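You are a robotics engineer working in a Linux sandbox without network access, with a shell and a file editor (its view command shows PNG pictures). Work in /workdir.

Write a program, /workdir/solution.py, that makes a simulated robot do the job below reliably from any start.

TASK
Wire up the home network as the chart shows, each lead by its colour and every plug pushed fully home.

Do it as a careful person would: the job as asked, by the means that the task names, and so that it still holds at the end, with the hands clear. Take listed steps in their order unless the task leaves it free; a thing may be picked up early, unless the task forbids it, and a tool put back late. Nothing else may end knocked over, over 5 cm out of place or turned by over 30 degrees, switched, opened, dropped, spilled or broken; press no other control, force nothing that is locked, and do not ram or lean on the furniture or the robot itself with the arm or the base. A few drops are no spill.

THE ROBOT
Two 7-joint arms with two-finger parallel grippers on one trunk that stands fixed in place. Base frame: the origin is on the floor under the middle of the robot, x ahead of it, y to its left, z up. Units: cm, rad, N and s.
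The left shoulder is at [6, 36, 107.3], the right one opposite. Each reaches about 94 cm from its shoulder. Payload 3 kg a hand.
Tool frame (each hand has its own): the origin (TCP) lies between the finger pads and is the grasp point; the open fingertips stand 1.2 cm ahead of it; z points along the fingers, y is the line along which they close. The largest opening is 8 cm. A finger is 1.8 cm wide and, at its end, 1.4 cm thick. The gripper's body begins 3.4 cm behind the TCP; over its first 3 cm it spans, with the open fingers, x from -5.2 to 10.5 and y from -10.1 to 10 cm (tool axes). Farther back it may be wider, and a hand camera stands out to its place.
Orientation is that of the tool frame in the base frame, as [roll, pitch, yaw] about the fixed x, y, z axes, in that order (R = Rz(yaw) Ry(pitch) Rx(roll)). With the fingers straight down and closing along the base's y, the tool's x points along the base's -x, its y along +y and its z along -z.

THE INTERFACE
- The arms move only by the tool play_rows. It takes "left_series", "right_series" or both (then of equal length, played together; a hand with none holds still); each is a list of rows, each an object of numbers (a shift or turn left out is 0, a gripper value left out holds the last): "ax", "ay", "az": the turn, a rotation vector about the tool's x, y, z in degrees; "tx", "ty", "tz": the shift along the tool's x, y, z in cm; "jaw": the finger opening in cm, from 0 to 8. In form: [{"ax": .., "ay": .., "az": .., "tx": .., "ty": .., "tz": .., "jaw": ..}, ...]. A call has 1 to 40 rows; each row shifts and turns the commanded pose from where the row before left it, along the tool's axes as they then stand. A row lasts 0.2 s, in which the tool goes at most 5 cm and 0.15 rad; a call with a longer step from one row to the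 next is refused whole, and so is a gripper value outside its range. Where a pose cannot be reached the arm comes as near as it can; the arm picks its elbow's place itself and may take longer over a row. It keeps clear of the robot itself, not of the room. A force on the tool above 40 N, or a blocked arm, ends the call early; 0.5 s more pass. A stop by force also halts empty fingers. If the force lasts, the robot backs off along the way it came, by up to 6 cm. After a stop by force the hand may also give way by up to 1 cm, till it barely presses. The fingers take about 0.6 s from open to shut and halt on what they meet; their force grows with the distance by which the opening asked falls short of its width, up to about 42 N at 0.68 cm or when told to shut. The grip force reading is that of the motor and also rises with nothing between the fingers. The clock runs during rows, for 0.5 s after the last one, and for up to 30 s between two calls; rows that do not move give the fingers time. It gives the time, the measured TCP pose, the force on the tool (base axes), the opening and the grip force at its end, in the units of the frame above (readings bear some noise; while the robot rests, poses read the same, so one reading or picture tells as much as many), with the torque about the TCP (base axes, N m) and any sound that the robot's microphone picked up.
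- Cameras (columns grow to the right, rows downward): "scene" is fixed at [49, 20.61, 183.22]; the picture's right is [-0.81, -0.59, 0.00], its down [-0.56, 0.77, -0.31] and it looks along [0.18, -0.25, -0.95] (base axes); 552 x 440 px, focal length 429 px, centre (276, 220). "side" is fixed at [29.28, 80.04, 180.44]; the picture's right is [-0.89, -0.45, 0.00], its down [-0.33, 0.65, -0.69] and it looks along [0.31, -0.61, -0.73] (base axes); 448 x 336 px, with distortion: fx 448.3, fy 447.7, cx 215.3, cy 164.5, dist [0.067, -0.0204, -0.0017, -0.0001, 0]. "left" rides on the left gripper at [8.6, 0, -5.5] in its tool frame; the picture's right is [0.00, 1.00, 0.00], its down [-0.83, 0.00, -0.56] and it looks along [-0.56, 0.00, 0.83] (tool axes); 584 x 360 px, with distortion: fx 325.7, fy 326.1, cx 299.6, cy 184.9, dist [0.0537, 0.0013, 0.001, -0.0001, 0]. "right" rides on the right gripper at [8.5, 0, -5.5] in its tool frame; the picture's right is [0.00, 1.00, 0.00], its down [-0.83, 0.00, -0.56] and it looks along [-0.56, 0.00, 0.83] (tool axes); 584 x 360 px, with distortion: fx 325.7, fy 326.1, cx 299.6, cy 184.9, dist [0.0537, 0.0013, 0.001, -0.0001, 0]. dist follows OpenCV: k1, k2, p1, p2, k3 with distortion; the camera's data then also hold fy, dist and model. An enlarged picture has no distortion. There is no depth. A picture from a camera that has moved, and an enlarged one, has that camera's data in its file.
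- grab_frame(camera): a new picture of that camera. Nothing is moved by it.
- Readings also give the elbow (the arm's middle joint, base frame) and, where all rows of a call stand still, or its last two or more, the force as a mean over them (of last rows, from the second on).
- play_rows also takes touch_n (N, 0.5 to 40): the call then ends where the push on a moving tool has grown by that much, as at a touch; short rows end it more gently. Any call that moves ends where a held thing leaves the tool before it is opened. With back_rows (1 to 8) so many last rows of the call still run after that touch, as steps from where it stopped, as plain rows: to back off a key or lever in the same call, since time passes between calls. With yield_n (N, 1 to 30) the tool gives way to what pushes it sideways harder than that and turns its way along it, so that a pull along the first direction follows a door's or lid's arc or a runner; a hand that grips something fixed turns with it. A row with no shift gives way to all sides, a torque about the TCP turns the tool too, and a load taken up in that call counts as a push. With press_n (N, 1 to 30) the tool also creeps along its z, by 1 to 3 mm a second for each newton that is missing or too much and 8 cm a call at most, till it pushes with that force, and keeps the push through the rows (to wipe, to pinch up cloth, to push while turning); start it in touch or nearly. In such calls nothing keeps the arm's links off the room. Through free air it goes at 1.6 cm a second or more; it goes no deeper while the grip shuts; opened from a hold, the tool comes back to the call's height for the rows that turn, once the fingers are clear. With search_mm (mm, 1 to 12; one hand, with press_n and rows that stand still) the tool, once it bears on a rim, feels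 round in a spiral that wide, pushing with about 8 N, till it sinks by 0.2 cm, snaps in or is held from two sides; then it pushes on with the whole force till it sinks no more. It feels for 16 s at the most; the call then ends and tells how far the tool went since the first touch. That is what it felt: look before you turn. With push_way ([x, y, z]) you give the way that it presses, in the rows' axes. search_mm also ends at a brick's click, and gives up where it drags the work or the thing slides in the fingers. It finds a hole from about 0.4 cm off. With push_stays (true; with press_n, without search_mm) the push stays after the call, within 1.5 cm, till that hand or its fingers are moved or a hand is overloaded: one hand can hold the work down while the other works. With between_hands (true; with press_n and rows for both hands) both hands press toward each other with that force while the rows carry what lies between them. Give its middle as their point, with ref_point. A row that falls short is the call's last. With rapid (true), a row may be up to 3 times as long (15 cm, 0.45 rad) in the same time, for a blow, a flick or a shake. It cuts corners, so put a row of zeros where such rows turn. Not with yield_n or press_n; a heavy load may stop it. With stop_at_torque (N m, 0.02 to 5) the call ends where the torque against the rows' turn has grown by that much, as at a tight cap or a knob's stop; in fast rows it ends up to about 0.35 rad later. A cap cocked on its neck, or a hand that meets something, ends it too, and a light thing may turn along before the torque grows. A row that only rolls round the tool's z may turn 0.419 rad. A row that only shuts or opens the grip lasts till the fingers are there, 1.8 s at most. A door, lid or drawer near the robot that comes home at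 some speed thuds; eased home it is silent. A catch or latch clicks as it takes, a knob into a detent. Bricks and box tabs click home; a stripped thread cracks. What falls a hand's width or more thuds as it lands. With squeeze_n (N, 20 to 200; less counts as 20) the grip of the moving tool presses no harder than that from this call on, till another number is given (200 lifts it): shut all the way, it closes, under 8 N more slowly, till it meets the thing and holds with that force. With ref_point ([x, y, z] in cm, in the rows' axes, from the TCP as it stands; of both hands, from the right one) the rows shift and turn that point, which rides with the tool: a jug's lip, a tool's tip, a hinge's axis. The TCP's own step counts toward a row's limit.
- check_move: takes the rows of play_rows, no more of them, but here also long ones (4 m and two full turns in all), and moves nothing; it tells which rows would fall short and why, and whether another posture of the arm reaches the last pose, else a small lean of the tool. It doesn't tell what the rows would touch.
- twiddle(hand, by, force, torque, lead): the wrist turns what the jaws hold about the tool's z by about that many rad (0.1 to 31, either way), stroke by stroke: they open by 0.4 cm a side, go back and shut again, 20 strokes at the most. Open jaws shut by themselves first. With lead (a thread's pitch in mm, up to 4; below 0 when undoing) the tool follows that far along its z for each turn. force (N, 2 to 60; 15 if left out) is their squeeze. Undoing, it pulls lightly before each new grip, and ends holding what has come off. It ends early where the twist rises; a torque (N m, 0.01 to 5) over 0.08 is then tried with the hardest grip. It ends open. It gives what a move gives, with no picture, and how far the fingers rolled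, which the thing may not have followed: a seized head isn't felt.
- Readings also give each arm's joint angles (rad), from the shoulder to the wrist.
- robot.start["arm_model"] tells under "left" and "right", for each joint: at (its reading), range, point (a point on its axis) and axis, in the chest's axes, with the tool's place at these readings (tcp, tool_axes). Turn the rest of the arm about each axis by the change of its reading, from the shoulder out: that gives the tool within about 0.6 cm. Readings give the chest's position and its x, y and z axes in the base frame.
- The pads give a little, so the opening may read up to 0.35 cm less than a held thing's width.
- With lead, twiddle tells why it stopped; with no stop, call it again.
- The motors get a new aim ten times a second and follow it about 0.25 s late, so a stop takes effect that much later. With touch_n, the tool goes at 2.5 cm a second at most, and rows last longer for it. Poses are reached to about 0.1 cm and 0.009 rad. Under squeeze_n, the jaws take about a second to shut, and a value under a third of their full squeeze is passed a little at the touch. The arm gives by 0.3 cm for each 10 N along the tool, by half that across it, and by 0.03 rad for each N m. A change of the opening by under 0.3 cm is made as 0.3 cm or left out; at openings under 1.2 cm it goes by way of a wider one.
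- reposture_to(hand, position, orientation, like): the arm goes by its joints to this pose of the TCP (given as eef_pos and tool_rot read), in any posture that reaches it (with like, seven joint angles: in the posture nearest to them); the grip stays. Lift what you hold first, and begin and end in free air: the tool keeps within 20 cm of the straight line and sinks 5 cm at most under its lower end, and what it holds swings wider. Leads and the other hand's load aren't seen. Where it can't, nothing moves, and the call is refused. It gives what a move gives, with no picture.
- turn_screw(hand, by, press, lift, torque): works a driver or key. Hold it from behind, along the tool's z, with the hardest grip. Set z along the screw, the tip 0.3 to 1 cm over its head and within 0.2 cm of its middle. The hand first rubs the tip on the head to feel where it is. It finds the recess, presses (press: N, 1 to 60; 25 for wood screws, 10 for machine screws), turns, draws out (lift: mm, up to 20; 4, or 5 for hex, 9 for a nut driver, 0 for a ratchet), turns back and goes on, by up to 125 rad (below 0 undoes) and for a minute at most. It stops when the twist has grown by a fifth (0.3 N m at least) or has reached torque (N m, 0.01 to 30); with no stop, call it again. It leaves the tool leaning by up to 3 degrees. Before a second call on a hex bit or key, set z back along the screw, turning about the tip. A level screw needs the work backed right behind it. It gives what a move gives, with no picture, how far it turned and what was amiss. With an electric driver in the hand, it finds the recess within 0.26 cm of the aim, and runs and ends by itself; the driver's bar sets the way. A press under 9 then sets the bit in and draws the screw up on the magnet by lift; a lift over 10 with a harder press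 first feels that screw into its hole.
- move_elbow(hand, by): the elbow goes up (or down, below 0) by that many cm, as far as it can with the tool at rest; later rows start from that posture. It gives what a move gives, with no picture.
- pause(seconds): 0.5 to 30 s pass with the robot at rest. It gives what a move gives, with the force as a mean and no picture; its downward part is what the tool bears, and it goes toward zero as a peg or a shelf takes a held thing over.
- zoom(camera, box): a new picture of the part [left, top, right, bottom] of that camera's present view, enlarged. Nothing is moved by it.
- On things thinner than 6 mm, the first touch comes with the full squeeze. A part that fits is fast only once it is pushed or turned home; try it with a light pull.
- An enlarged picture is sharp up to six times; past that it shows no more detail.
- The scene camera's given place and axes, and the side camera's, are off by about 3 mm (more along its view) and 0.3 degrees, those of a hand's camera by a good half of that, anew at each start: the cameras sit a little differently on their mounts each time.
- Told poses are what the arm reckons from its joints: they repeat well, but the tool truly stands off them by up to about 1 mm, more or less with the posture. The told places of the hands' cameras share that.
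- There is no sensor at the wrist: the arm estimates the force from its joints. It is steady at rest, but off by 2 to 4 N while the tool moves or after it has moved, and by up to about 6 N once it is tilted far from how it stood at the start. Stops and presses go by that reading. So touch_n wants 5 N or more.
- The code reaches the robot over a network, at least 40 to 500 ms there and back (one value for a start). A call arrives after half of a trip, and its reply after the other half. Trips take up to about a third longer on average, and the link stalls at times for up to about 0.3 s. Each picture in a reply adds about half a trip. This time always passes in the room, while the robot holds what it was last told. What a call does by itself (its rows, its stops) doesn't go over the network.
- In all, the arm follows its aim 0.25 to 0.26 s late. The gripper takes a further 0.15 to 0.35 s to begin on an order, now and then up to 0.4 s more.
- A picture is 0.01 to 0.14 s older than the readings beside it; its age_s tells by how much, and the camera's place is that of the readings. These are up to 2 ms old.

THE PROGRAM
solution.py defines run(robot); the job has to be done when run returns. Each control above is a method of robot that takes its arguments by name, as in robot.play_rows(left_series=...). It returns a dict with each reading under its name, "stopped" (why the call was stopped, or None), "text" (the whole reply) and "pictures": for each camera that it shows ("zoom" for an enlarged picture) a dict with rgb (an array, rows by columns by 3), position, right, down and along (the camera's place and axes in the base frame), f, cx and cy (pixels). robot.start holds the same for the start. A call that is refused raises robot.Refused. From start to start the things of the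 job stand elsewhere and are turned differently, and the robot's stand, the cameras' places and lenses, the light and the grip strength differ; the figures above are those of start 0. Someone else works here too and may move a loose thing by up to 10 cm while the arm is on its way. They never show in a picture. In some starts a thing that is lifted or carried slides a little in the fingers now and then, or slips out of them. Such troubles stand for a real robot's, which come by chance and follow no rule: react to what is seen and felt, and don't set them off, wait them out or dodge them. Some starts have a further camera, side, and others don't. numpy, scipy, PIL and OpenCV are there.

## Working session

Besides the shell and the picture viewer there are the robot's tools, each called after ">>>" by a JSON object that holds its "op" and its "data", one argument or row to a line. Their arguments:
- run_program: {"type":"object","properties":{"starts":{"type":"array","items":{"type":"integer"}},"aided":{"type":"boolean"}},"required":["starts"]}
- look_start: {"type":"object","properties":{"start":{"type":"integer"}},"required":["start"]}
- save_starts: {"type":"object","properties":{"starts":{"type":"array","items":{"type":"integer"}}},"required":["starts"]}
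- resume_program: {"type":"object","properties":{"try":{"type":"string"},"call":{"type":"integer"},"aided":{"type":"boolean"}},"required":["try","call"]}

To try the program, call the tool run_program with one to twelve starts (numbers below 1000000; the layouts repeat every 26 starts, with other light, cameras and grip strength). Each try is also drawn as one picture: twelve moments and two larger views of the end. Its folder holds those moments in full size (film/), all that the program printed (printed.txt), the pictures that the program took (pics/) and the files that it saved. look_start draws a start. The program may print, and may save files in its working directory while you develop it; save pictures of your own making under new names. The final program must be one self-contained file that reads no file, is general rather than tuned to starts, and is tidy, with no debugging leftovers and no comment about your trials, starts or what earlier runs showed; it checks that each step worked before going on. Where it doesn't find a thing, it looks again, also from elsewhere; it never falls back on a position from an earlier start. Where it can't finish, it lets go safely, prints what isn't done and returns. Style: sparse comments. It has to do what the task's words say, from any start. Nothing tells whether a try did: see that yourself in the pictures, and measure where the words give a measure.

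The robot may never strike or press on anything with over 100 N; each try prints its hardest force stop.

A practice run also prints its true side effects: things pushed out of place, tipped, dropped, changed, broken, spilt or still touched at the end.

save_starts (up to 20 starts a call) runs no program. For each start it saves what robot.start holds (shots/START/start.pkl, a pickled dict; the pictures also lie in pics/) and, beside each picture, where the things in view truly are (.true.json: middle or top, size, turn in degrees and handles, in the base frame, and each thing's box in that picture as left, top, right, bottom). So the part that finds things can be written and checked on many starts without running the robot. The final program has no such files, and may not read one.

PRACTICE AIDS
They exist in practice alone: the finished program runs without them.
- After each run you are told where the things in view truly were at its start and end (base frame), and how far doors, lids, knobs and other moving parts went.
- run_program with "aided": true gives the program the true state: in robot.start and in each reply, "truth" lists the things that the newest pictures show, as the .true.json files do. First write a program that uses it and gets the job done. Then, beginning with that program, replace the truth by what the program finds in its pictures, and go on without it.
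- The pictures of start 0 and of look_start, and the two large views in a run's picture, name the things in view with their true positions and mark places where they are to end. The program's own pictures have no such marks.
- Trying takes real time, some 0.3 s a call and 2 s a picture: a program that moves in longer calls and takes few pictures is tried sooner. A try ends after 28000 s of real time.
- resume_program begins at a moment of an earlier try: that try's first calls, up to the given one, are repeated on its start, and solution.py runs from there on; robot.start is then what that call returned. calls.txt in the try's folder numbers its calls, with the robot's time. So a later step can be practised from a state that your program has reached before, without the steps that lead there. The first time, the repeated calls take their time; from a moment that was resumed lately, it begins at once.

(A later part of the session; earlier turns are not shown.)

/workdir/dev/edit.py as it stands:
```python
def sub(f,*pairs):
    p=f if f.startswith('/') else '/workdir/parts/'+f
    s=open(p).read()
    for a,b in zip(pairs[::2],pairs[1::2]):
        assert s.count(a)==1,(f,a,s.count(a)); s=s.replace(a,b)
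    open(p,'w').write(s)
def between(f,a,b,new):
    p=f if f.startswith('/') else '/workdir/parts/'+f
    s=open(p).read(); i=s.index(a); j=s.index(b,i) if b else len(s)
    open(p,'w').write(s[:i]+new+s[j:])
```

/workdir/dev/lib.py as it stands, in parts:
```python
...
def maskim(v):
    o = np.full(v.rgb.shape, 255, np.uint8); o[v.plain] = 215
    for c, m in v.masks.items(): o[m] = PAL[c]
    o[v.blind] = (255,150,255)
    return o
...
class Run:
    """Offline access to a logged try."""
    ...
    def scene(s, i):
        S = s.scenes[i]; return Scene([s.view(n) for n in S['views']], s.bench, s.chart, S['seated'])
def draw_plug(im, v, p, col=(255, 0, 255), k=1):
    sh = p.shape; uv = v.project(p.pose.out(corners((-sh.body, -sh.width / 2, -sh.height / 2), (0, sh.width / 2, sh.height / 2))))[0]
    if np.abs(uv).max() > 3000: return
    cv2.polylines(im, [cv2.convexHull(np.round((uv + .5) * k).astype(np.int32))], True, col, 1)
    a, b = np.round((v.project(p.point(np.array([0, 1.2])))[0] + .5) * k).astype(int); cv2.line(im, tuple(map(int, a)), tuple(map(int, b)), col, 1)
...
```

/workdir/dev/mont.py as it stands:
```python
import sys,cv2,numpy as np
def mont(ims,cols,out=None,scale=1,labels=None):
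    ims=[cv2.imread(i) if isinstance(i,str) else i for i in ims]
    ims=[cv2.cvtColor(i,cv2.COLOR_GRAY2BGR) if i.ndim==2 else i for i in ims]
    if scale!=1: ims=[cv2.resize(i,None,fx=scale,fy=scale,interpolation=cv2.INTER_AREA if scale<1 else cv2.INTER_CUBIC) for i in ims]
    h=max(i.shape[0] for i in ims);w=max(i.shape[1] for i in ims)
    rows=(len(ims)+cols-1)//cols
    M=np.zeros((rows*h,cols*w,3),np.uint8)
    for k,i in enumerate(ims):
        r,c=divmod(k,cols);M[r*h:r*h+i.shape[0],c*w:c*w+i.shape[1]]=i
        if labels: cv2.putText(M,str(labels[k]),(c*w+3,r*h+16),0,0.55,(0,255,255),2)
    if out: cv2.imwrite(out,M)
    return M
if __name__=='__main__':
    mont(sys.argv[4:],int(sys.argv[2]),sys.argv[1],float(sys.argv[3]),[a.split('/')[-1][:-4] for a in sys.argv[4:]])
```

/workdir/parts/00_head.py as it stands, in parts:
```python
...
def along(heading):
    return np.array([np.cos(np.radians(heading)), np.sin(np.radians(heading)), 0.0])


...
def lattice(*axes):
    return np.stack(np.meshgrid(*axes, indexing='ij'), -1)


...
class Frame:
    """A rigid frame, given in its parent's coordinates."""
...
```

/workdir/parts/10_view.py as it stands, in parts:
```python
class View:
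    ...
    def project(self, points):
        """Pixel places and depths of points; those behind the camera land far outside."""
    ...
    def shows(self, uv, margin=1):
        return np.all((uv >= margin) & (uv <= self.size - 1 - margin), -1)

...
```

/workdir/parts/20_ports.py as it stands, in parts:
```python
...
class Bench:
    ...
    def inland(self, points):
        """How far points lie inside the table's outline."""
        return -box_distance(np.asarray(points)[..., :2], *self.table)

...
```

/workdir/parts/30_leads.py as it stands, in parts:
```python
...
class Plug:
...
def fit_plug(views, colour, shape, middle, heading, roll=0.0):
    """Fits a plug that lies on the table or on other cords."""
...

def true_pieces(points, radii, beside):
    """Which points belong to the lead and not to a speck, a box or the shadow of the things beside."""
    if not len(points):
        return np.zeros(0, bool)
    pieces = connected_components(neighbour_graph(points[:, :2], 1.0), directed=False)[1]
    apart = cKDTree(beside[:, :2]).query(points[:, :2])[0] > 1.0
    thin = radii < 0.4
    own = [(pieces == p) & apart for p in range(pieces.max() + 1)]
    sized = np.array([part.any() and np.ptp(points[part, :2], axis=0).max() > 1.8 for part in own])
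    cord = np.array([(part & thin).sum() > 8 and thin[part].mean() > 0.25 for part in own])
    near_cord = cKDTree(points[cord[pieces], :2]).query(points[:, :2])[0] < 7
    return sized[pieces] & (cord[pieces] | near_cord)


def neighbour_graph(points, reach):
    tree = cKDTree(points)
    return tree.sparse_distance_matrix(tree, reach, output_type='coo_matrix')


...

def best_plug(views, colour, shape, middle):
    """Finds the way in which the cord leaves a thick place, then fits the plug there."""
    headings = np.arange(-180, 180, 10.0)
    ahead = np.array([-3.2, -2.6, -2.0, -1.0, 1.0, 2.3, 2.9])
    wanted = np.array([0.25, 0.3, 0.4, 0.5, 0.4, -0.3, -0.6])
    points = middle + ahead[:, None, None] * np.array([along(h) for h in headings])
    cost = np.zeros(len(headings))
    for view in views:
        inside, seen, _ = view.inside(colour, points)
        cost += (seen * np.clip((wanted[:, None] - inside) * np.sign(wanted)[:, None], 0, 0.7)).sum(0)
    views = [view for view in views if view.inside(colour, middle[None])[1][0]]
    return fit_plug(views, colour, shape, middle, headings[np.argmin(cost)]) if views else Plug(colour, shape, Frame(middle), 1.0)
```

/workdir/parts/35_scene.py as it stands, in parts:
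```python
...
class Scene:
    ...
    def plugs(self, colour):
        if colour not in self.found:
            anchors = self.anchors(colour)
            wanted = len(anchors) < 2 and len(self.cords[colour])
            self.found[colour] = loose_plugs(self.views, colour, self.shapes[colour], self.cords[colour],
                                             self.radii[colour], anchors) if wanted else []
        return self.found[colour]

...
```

View /workdir/v/a.png

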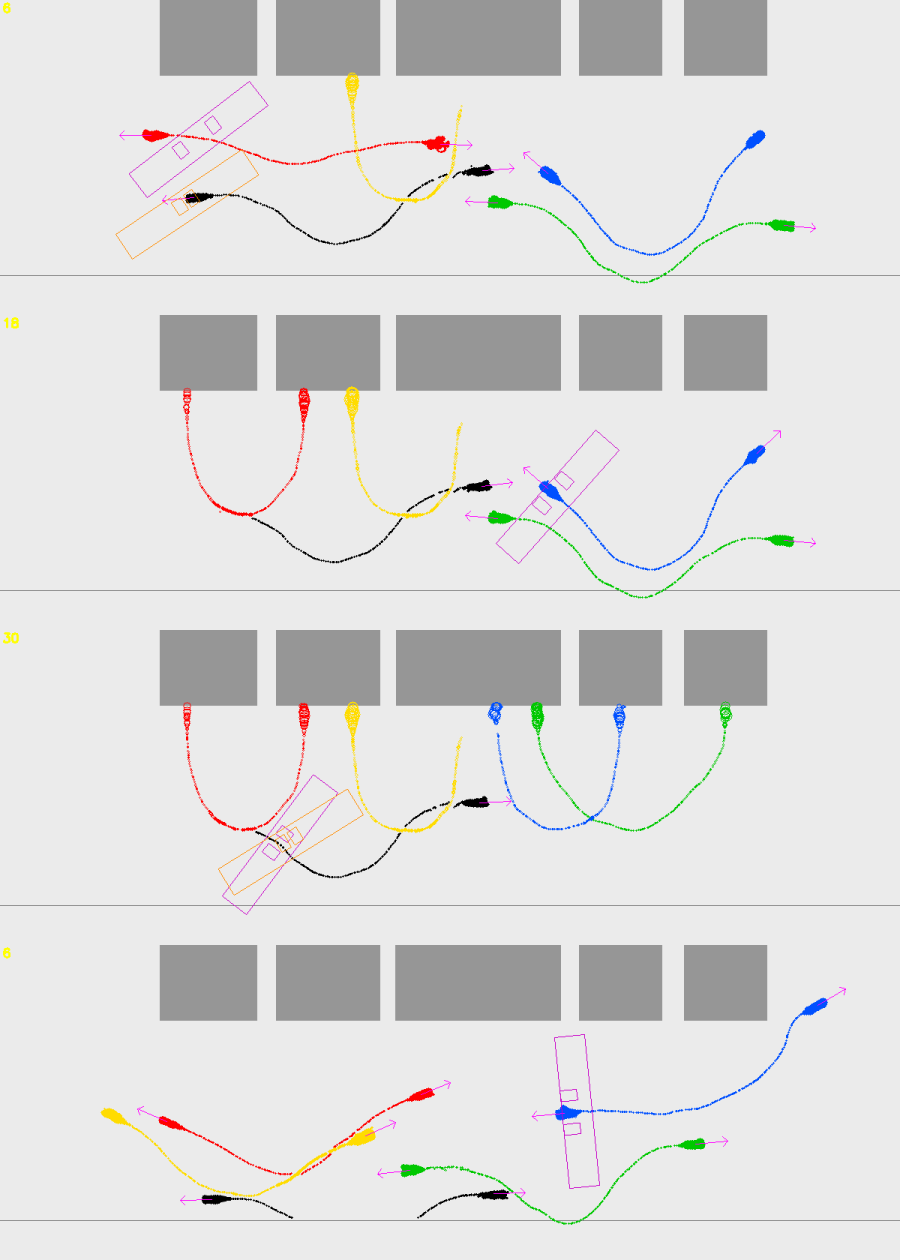

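```bash
cd /workdir; cat > dev/t11.py <<'E'
import sys; sys.path.insert(0,'/workdir/dev')
from lib import *
import lib
old=lib.best_plug
def bp(views,colour,shape,middle):
    p=old(views,colour,shape,middle); print('  seed',middle,'->',p.middle,round(p.heading),round(p.pitch),round(p.misfit,3)); lib.LAST.append(p); return p
lib.best_plug=bp; lib.LAST=[]
ims=[]
for a in sys.argv[1:]:
    d,i,c,x,y=a.split(':'); R=Run('data/'+d); sc=R.scene(int(i)); print(a); lib.LAST.clear(); sc.plugs(c); q=np.array([float(x),float(y),.6])
    for v in sc.views:
        uv=v.project(q)[0].astype(int)
        if not v.shows(uv,5): continue
        im=cv2.resize(v.rgb[...,::-1].astype(np.uint8),None,fx=2,fy=2); m=cv2.resize(maskim(v),None,fx=2,fy=2)
        for p in lib.LAST: draw_plug(m,v,p,k=2)
        cr=lambda a: cv2.getRectSubPix(a,(170,170),tuple(map(float,uv*2)))
        ims.append(np.vstack([cr(im),cr(m)]))
mont(ims,9,'/workdir/v/a.png',1)
E
python3 dev/t11.py 011_start3:6:blue:-8.3:-76 011_start11:6:yellow:-13:10.4 011_start6:2:red:-1.9:-34 011_start3:18:black:-14.8:-1.5 011_start1:58:black:-2.4:-2.9
```

```text
011_start3:6:blue:-8.3:-76
  seed [-13.33 -48.14   0.65] -> [-13.17 -48.08   0.61] 48 1 0.03
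  seed [ -8.98 -75.37   0.65] -> [ -8.47 -75.85   0.56] 136 21 0.056
011_start11:6:yellow:-13:10.4
  seed [-15.65 -23.57   0.65] -> [-15.42 -23.79   0.53] -66 3 0.048
  seed [-13.07   9.47   0.55] -> [-12.88   9.74   1.25] -125 45 1.0
011_start6:2:red:-1.9:-34
  seed [-11.6  -10.67   0.65] -> [-11.6  -10.7    0.55] 50 0 0.023
  seed [ -2.57 -33.46   0.45] -> [ -2.68 -33.37   0.76] 147 14 0.106
011_start3:18:black:-14.8:-1.5
  seed [-12.92 -38.81   0.65] -> [-12.86 -39.22   0.63] -83 0 0.03
011_start1:58:black:-2.4:-2.9
  seed [-15.02 -31.99   0.65] -> [-15.16 -32.19   0.61] -98 1 0.041
  seed [-2.23 -2.9   0.45] -> [-2.69 -3.08  0.61] -156 0 0.033
```

View /workdir/v/a.png

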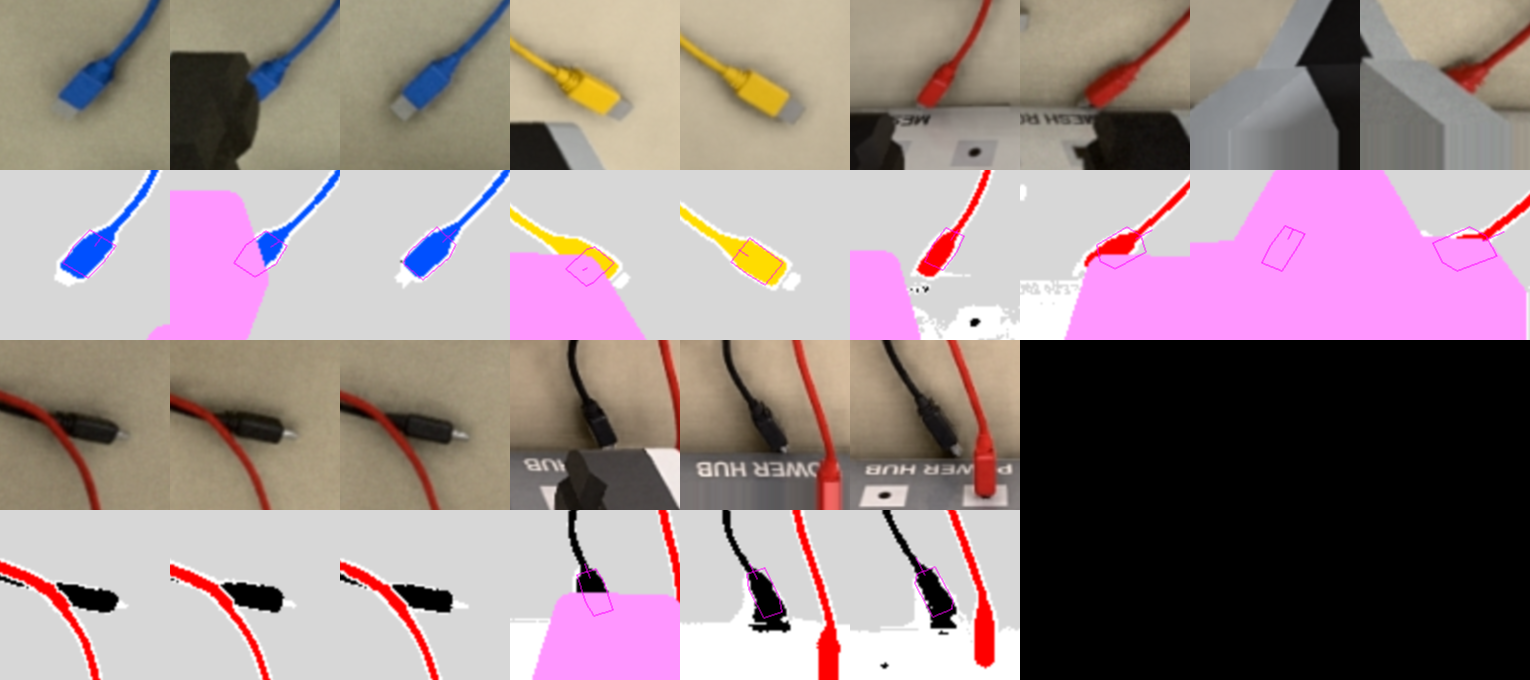

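```bash
cd /workdir; python3 - <<'E'
import sys; sys.path.insert(0,'dev')
from edit import *
between('30_leads.py','def best_plug',None,'''def best_plug(views, colour, shape, near):
    """Finds the way in which the cord leaves a thick place, then fits the plug there."""
    headings, shifts = lattice(np.arange(-180, 180, 10.0), (-0.7, 0, 0.7, 1.4)).reshape(-1, 2).T
    ways = np.array([along(h) for h in headings])
    ahead = np.array([-4.0, -3.2, -2.6, -2.0, -1.0, 0.0, 0.9, 2.0, 2.8, 3.6])
    wanted = np.array([0.05, 0.25, 0.3, 0.4, 0.5, 0.5, 0.4, -0.3, -0.6, -0.6])
    points = near + (ahead[:, None] + shifts)[..., None] * ways
    cost = 0.05 * np.abs(shifts)
    views = [view for view in views if view.inside(colour, near[None])[1][0]]
    for view in views:
        inside, seen, _ = view.inside(colour, points)
        cost += np.where(seen, np.clip((wanted[:, None] - inside) * np.sign(wanted)[:, None], 0, 0.7), 0.05).sum(0)
    best = np.argmin(cost)
    return fit_plug(views, colour, shape, near + shifts[best] * ways[best], headings[best]) if views else Plug(colour, shape, Frame(near), 1.0)
''')
between('30_leads.py','def true_pieces','def neighbour_graph','''def true_pieces(points, radii, beside, bench):
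    """Which points belong to the lead and not to a speck, a box or the shadow of the things beside."""
    if not len(points):
        return np.zeros(0, bool)
    pieces = connected_components(neighbour_graph(points[:, :2], 1.0), directed=False)[1]
    apart = cKDTree(beside[:, :2]).query(points[:, :2])[0] > 1.0
    thin = radii < 0.4
    in_the_open = (bench.inland(points) > 1.5) & (points[:, 0] < -3) & (points[:, 2] < 1.5)
    own = [(pieces == p) & apart for p in range(pieces.max() + 1)]
    sized = np.array([part.any() and np.ptp(points[part, :2], axis=0).max() > 1.8 for part in own])
    cord = np.array([(part & thin).sum() > 8 and thin[part].mean() > 0.25 for part in own])
    plug = np.array([(part & in_the_open & (radii > 0.48)).sum() > 5 for part in own])
    near_cord = cKDTree(points[cord[pieces], :2]).query(points[:, :2])[0] < 7
    return sized[pieces] & (cord[pieces] | near_cord) | plug[pieces]


''')
sub('35_scene.py','true_pieces(points, radii, beside)','true_pieces(points, radii, beside, bench)')
E
python3 dev/t6.py over data/011_* > v/over2.txt; tail -1 v/over2.txt;  python3 dev/t6.py near data/011_* > v/near2.txt; cat v/near2.txt | cut -c1-120; grep -E "None|ghost" v/over2.txt | cut -c1-70 | paste - -
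```

```text
1383 median [-0.06 -0.01  0.02 -0.04  1.64  0.03] p90 [0.31 0.23 0.2  2.64 5.56 0.05]
/011_start1 5 green [ -7.41 -85.18   0.56] [-0.26  0.26  0.07  0.2   0.28  0.01]
/011_start1 47 black [-14.06 -37.76   0.56] [ 0.62 -0.   -0.04 -0.87  1.63  0.06]
/011_start1 72 black [-15.18 -41.75   0.56] [0.08 0.05 0.18 0.26 5.54 0.07]
/011_start1 77 black [ -9.05 -34.47   0.56] [0.07 0.25 0.22 0.7  7.84 0.02]
/011_start1 85 black [-15.47 -40.45   0.56] [ 0.06  0.33 -0.31  1.53  4.75  0.05]
011_start10 29 yellow [-12.05 -36.39   0.55] [ -0.02  -0.22  -0.14 178.77   0.15   0.02]
011_start10 35 yellow [-13.05 -37.09   0.55] [  0.11  -0.2   -0.02 179.19   0.6    0.02]
011_start10 37 yellow [-19.13  -5.57   0.55] [  0.1   -0.05   0.04 179.74   3.2    0.02]
011_start21 20 black [-26.45  -7.44   0.54] [  0.03   0.1    0.01 -13.36   1.66   0.07]
/011_start5 14 red [-18.04   0.89   0.6 ] [  0.04  -0.01   0.11 -91.28  -0.02   0.02]
/011_start6 22 green [-14.63 -41.77   0.57] [-0.24 -0.06  0.17 -0.98  5.28  0.02]
/011_start7 7 yellow [-15.57 -10.78   0.58] [-0.09 -0.29 -0.04 -0.36  2.49  0.03]
/011_start7 29 black [-17.67  -0.28   0.58] [ 0.12 -0.26 -0.06  0.25  0.38  0.02]
168 median [ 0.01 -0.01  0.02 -0.01  0.76  0.02] p90 [0.24 0.21 0.16 1.03 3.05 0.04]
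/011_start1 29 black [-20.26 -37.44   0.56] None	/011_start1 50 black [-11.36  -1.76   4.86] None
/011_start1 50 black [-15.55 -32.25   0.56] None	/011_start1 50 yellow [-17.26 -35.25   0.66] None
/011_start1 50 black [-11.25  -1.46   5.26] None	/011_start1 50 black [-7.86 -2.87  4.46] None
/011_start1 50 black [-15.35 -32.25   0.56] None	/011_start1 51 black [-11.36  -1.76   4.86] None
/011_start1 51 black [-15.55 -32.25   0.56] None	/011_start1 51 yellow [-17.26 -35.25   0.66] None
/011_start1 51 blue [ -1.28 -41.59   4.16] None	/011_start1 51 green [ -1.29 -46.79   4.16] None
/011_start1 51 black [-11.25  -1.46   5.26] None	/011_start1 51 black [-7.86 -2.87  4.46] None
/011_start1 51 black [-15.35 -32.25   0.56] None	/011_start1 53 red [ -2.69 -13.79   0.66] None
/011_start1 53 black [-2.17 -5.79  0.56] None	/011_start1 54 black [-2.17 -5.79  0.56] None
/011_start1 60 black [-2.36 -2.89  0.66] None	/011_start1 62 black [-15.57 -39.65   0.56] None
/011_start1 66 black [-1.46 -2.29  0.56] None	/011_start2 24 black [-12.83 -28.02   0.55] None
/011_start2 24 yellow [-13.51 -36.43   0.55] None	/011_start2 25 black [-12.83 -28.02   0.55] None
/011_start2 25 yellow [-13.51 -36.43   0.55] None	011_start21 16 black [-24.27  -0.64   0.54] None
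/011_start6 31 red [-8.61 -6.95  0.87] None	/011_start6 45 black [-16.72   0.83   0.57] NoneCounter({('yellow', 'off'): 29, ('black', 'miss'): 20, ('red', 'off'): 14, ('black', 'off'): 6, ('yellow', 'miss'): 4, ('red', 'miss'): 2, ('blue', 'off'): 2, ('green', 'off'): 2, ('blue', 'miss'): 1, ('green', 'miss'): 1})
Counter({('black', 'off'): 6, ('yellow', 'off'): 4, ('green', 'off'): 2, ('red', 'off'): 1})
```

```bash
cd /workdir; cat data/011_*/log.txt | grep -o -E " (snap|pop|thud|click|[a-z]+, [a-z]+)[a-z, ]* q-?[0-9]" | sed -E 's/ q-?[0-9]//' | sort | uniq -c | sort -rn | head; for f in data/011_*/log.txt; do echo $f $(grep -o snap $f | wc -l) $(grep -o pop $f | wc -l); done; grep -h -E "pop" data/011_*/log.txt | tr -s ' ' | cut -c1-230; cat dev/summ.py; cat dev/smoke.py
```

```text
    125  snap
      8  pop
data/011_start1/log.txt 14 5
data/011_start10/log.txt 10 0
data/011_start11/log.txt 10 0
data/011_start2/log.txt 11 1
data/011_start21/log.txt 11 1
data/011_start3/log.txt 10 0
data/011_start4/log.txt 8 0
data/011_start5/log.txt 10 0
data/011_start6/log.txt 11 1
data/011_start7/log.txt 10 0
data/011_start8/log.txt 10 0
data/011_start9/log.txt 10 0
 #413 t615 l 20 [-16. -9. 2.91 78.64 4.98 0.03] w 0.29 F [ 0. 0. -0.] pop q0.6,0.6,-0.3
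 #671 t954 l 3 [-12.18 -6.65 18.24 12.52 2.18 -9.72] w 6.94 F [-2. 1. -1.] stopped in row 3 (left hand): the force on the tool passed its limit at 55 N (the readings are from after the stop); the commanded pose is now the measured
 #671 t954 r 3 [-17.73 -50.6 18.78 41.92 0.11 -0.09] w 8.0 F [-0. -1. -1.] stopped in row 3 (left hand): the force on the tool passed its limit at 55 N (the readings are from after the stop); the commanded pose is now the measured
 #691 t977 r 6 [ -4.68 -46.73 5.12 4.04 21.03 -0.21] w 1.4 F [-2. -2. -1.] pop q0.6,0.8,-0.3
 #748 t1066 r 6 [ -4.45 -41.38 5. 2.44 13.52 -0.21] w 1.4 F [-0. -1. -1.] pop q0.7,0.9,-0.4
 #385 t517 r 6 [ -4.44 -41.39 5.16 1.33 11.63 -0.09] w 1.41 F [ 0. -1. 1.] pop q0.5,0.8,-0.1
 #247 t328 l 14 [-21.1 3.32 2.01 -15.4 4.58 0.09] w 0.28 F [-1. -0. 2.] pop q-0.3,0.5,0.1
 #587 t941 l 16 [-17.69 -7.86 2.27 28.23 5.1 -0.78] w 0.47 F [ 14. -17. 3.] pop q1.0,0.7,-0.6
import sys,re,glob
for d in sorted(glob.glob(f'/workdir/data/{sys.argv[1]}_start*'),key=lambda d:int(d.split('start')[-1])):
    o=[];sc=0
    for l in open(d+'/log.txt'):
        w=l.split()
        if not w: continue
        if w[0]=='SCENE': sc=int(w[1]); real=w[3]
        elif w[0]=='CONFIRM': o.append(' %d:'%sc+('?' if w[1]=='None' else w[1][:3]+(w[3][4:] if w[2]=='direct' else '~' if w[2]=='pinch' else '=')))
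        elif w[0]=='CHOOSE' and w[1]=='None': o.append(' %d:none'%sc)
        elif w[:2]==['TAKE','False']: o.append('!T')
        elif w[:2]==['PLUGIN','False']: o.append('!P')
        elif w[0]=='REPOSTURE': o.append(' Q')
        elif w[0]=='UNSEATED': o.append(' U'+w[1])
        elif w[0]=='Traceback': o.append(' CRASH')
        elif w[0][0]=='#' and 'stopped' in l and 'touch_n' not in l and 'search_mm' not in l: o.append('[slip]' if 'left the' in l or 'slip' in l else '[stop]')
        elif w[0][0]=='#' and re.search(r'\bpop\b',l): o.append('[pop]')
        elif w[0][0]=='#' and 'SHORT' in l: o.append('[s]')
    print(d.split('start')[-1],real,re.sub(r'(\[s\])+','[s]',''.join(o)))
import os; os.chdir('/tmp')
import sys; sys.path.insert(0,'/workdir/dev')
from lib import *
exec(open('/workdir/dev/dbg.py').read())
class Mock:
    class Refused(Exception): pass
    def __init__(s,n):
        s.start=pickle.load(open(f'/workdir/shots/{n}/start.pkl','rb')); s.F={h:Frame(s.start[h+'_eef_pos'],Rotation.from_euler('xyz',s.start[h+'_tool_rot']).as_matrix()) for h in HANDS}
        s.w=dict(left=8,right=8); s.pics=sorted(glob.glob(f'/workdir/data/008_start{n}/*.png'))[-14:]; s.i=0; s.hold=1.4
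    def play_rows(s,**k):
        for h in HANDS:
            rows=k.get(h+'_series',[]); assert len(rows)<=40
            for r in rows:
                t=[r.get(x,0) for x in('tx','ty','tz')]; a=np.radians([r.get(x,0) for x in('ax','ay','az')]); assert np.linalg.norm(t)<=5 and np.linalg.norm(a)<=.15,(t,a)
                s.F[h]=s.F[h]@Frame(t,Rotation.from_rotvec(a).as_matrix())
                if 'jaw' in r: assert 0<=r['jaw']<=8; s.w[h]=max(r['jaw'],s.hold)
        json.dumps(k)
        o=dict(s.start,stopped=None,text='')
        for h in HANDS: o[h+'_eef_pos']=s.F[h].origin.tolist(); o[h+'_tool_rot']=Rotation.from_matrix(s.F[h].axes).as_euler('xyz').tolist(); o[h+'_width']=s.w[h]
        return o
    def pause(s,**k): return s.play_rows()
    def reposture_to(s,**k): json.dumps(k); return s.play_rows()
    def check_move(s,**k): json.dumps(k); return dict(text='every row is in reach')
    def grab_frame(s,camera):
        f=s.pics[s.i] if s.i<14 else s.pics[8+(s.i-14)%6]; s.i+=1; return dict(pictures={camera:pic(f)})
m=Mock(7); J=Job(_Robot(m)); rc=read_chart; read_chart=lambda v,b:(v.blind.fill(0),rc(v,b))[1]
views=J.survey(); sc=J.scene(views); P=Planner(J.rig,sc,[]); g0=J.choose(sc)
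J.close_up(g0); cu=Job.close_up; Job.close_up=lambda j,g:sc
for c in ('red','green'):
    for plug,port in J.free_ends(sc,c)+[(None,J.open_ports(c)[0])]:
        g=J.best_grip(P,c,plug,port); g=J.confirm(g)
        if not g: continue
        m.hold=.27 if g.strand else g.plug.shape.width-.1; J.take(g,P)
        if g.direct: J.plug_in(g,P)
        J.lay_down(g,P); J.let_go(g.hand)
J.seated={0,1}; sc=J.scene(J.overview(ELSEWHERE[1])); print(sc.still_seated(0)); J.step(J.choose(sc),sc); J.rig.reposture('left',J.parked('left'))
print('smoke ok',''.join(_S['steps']))
```

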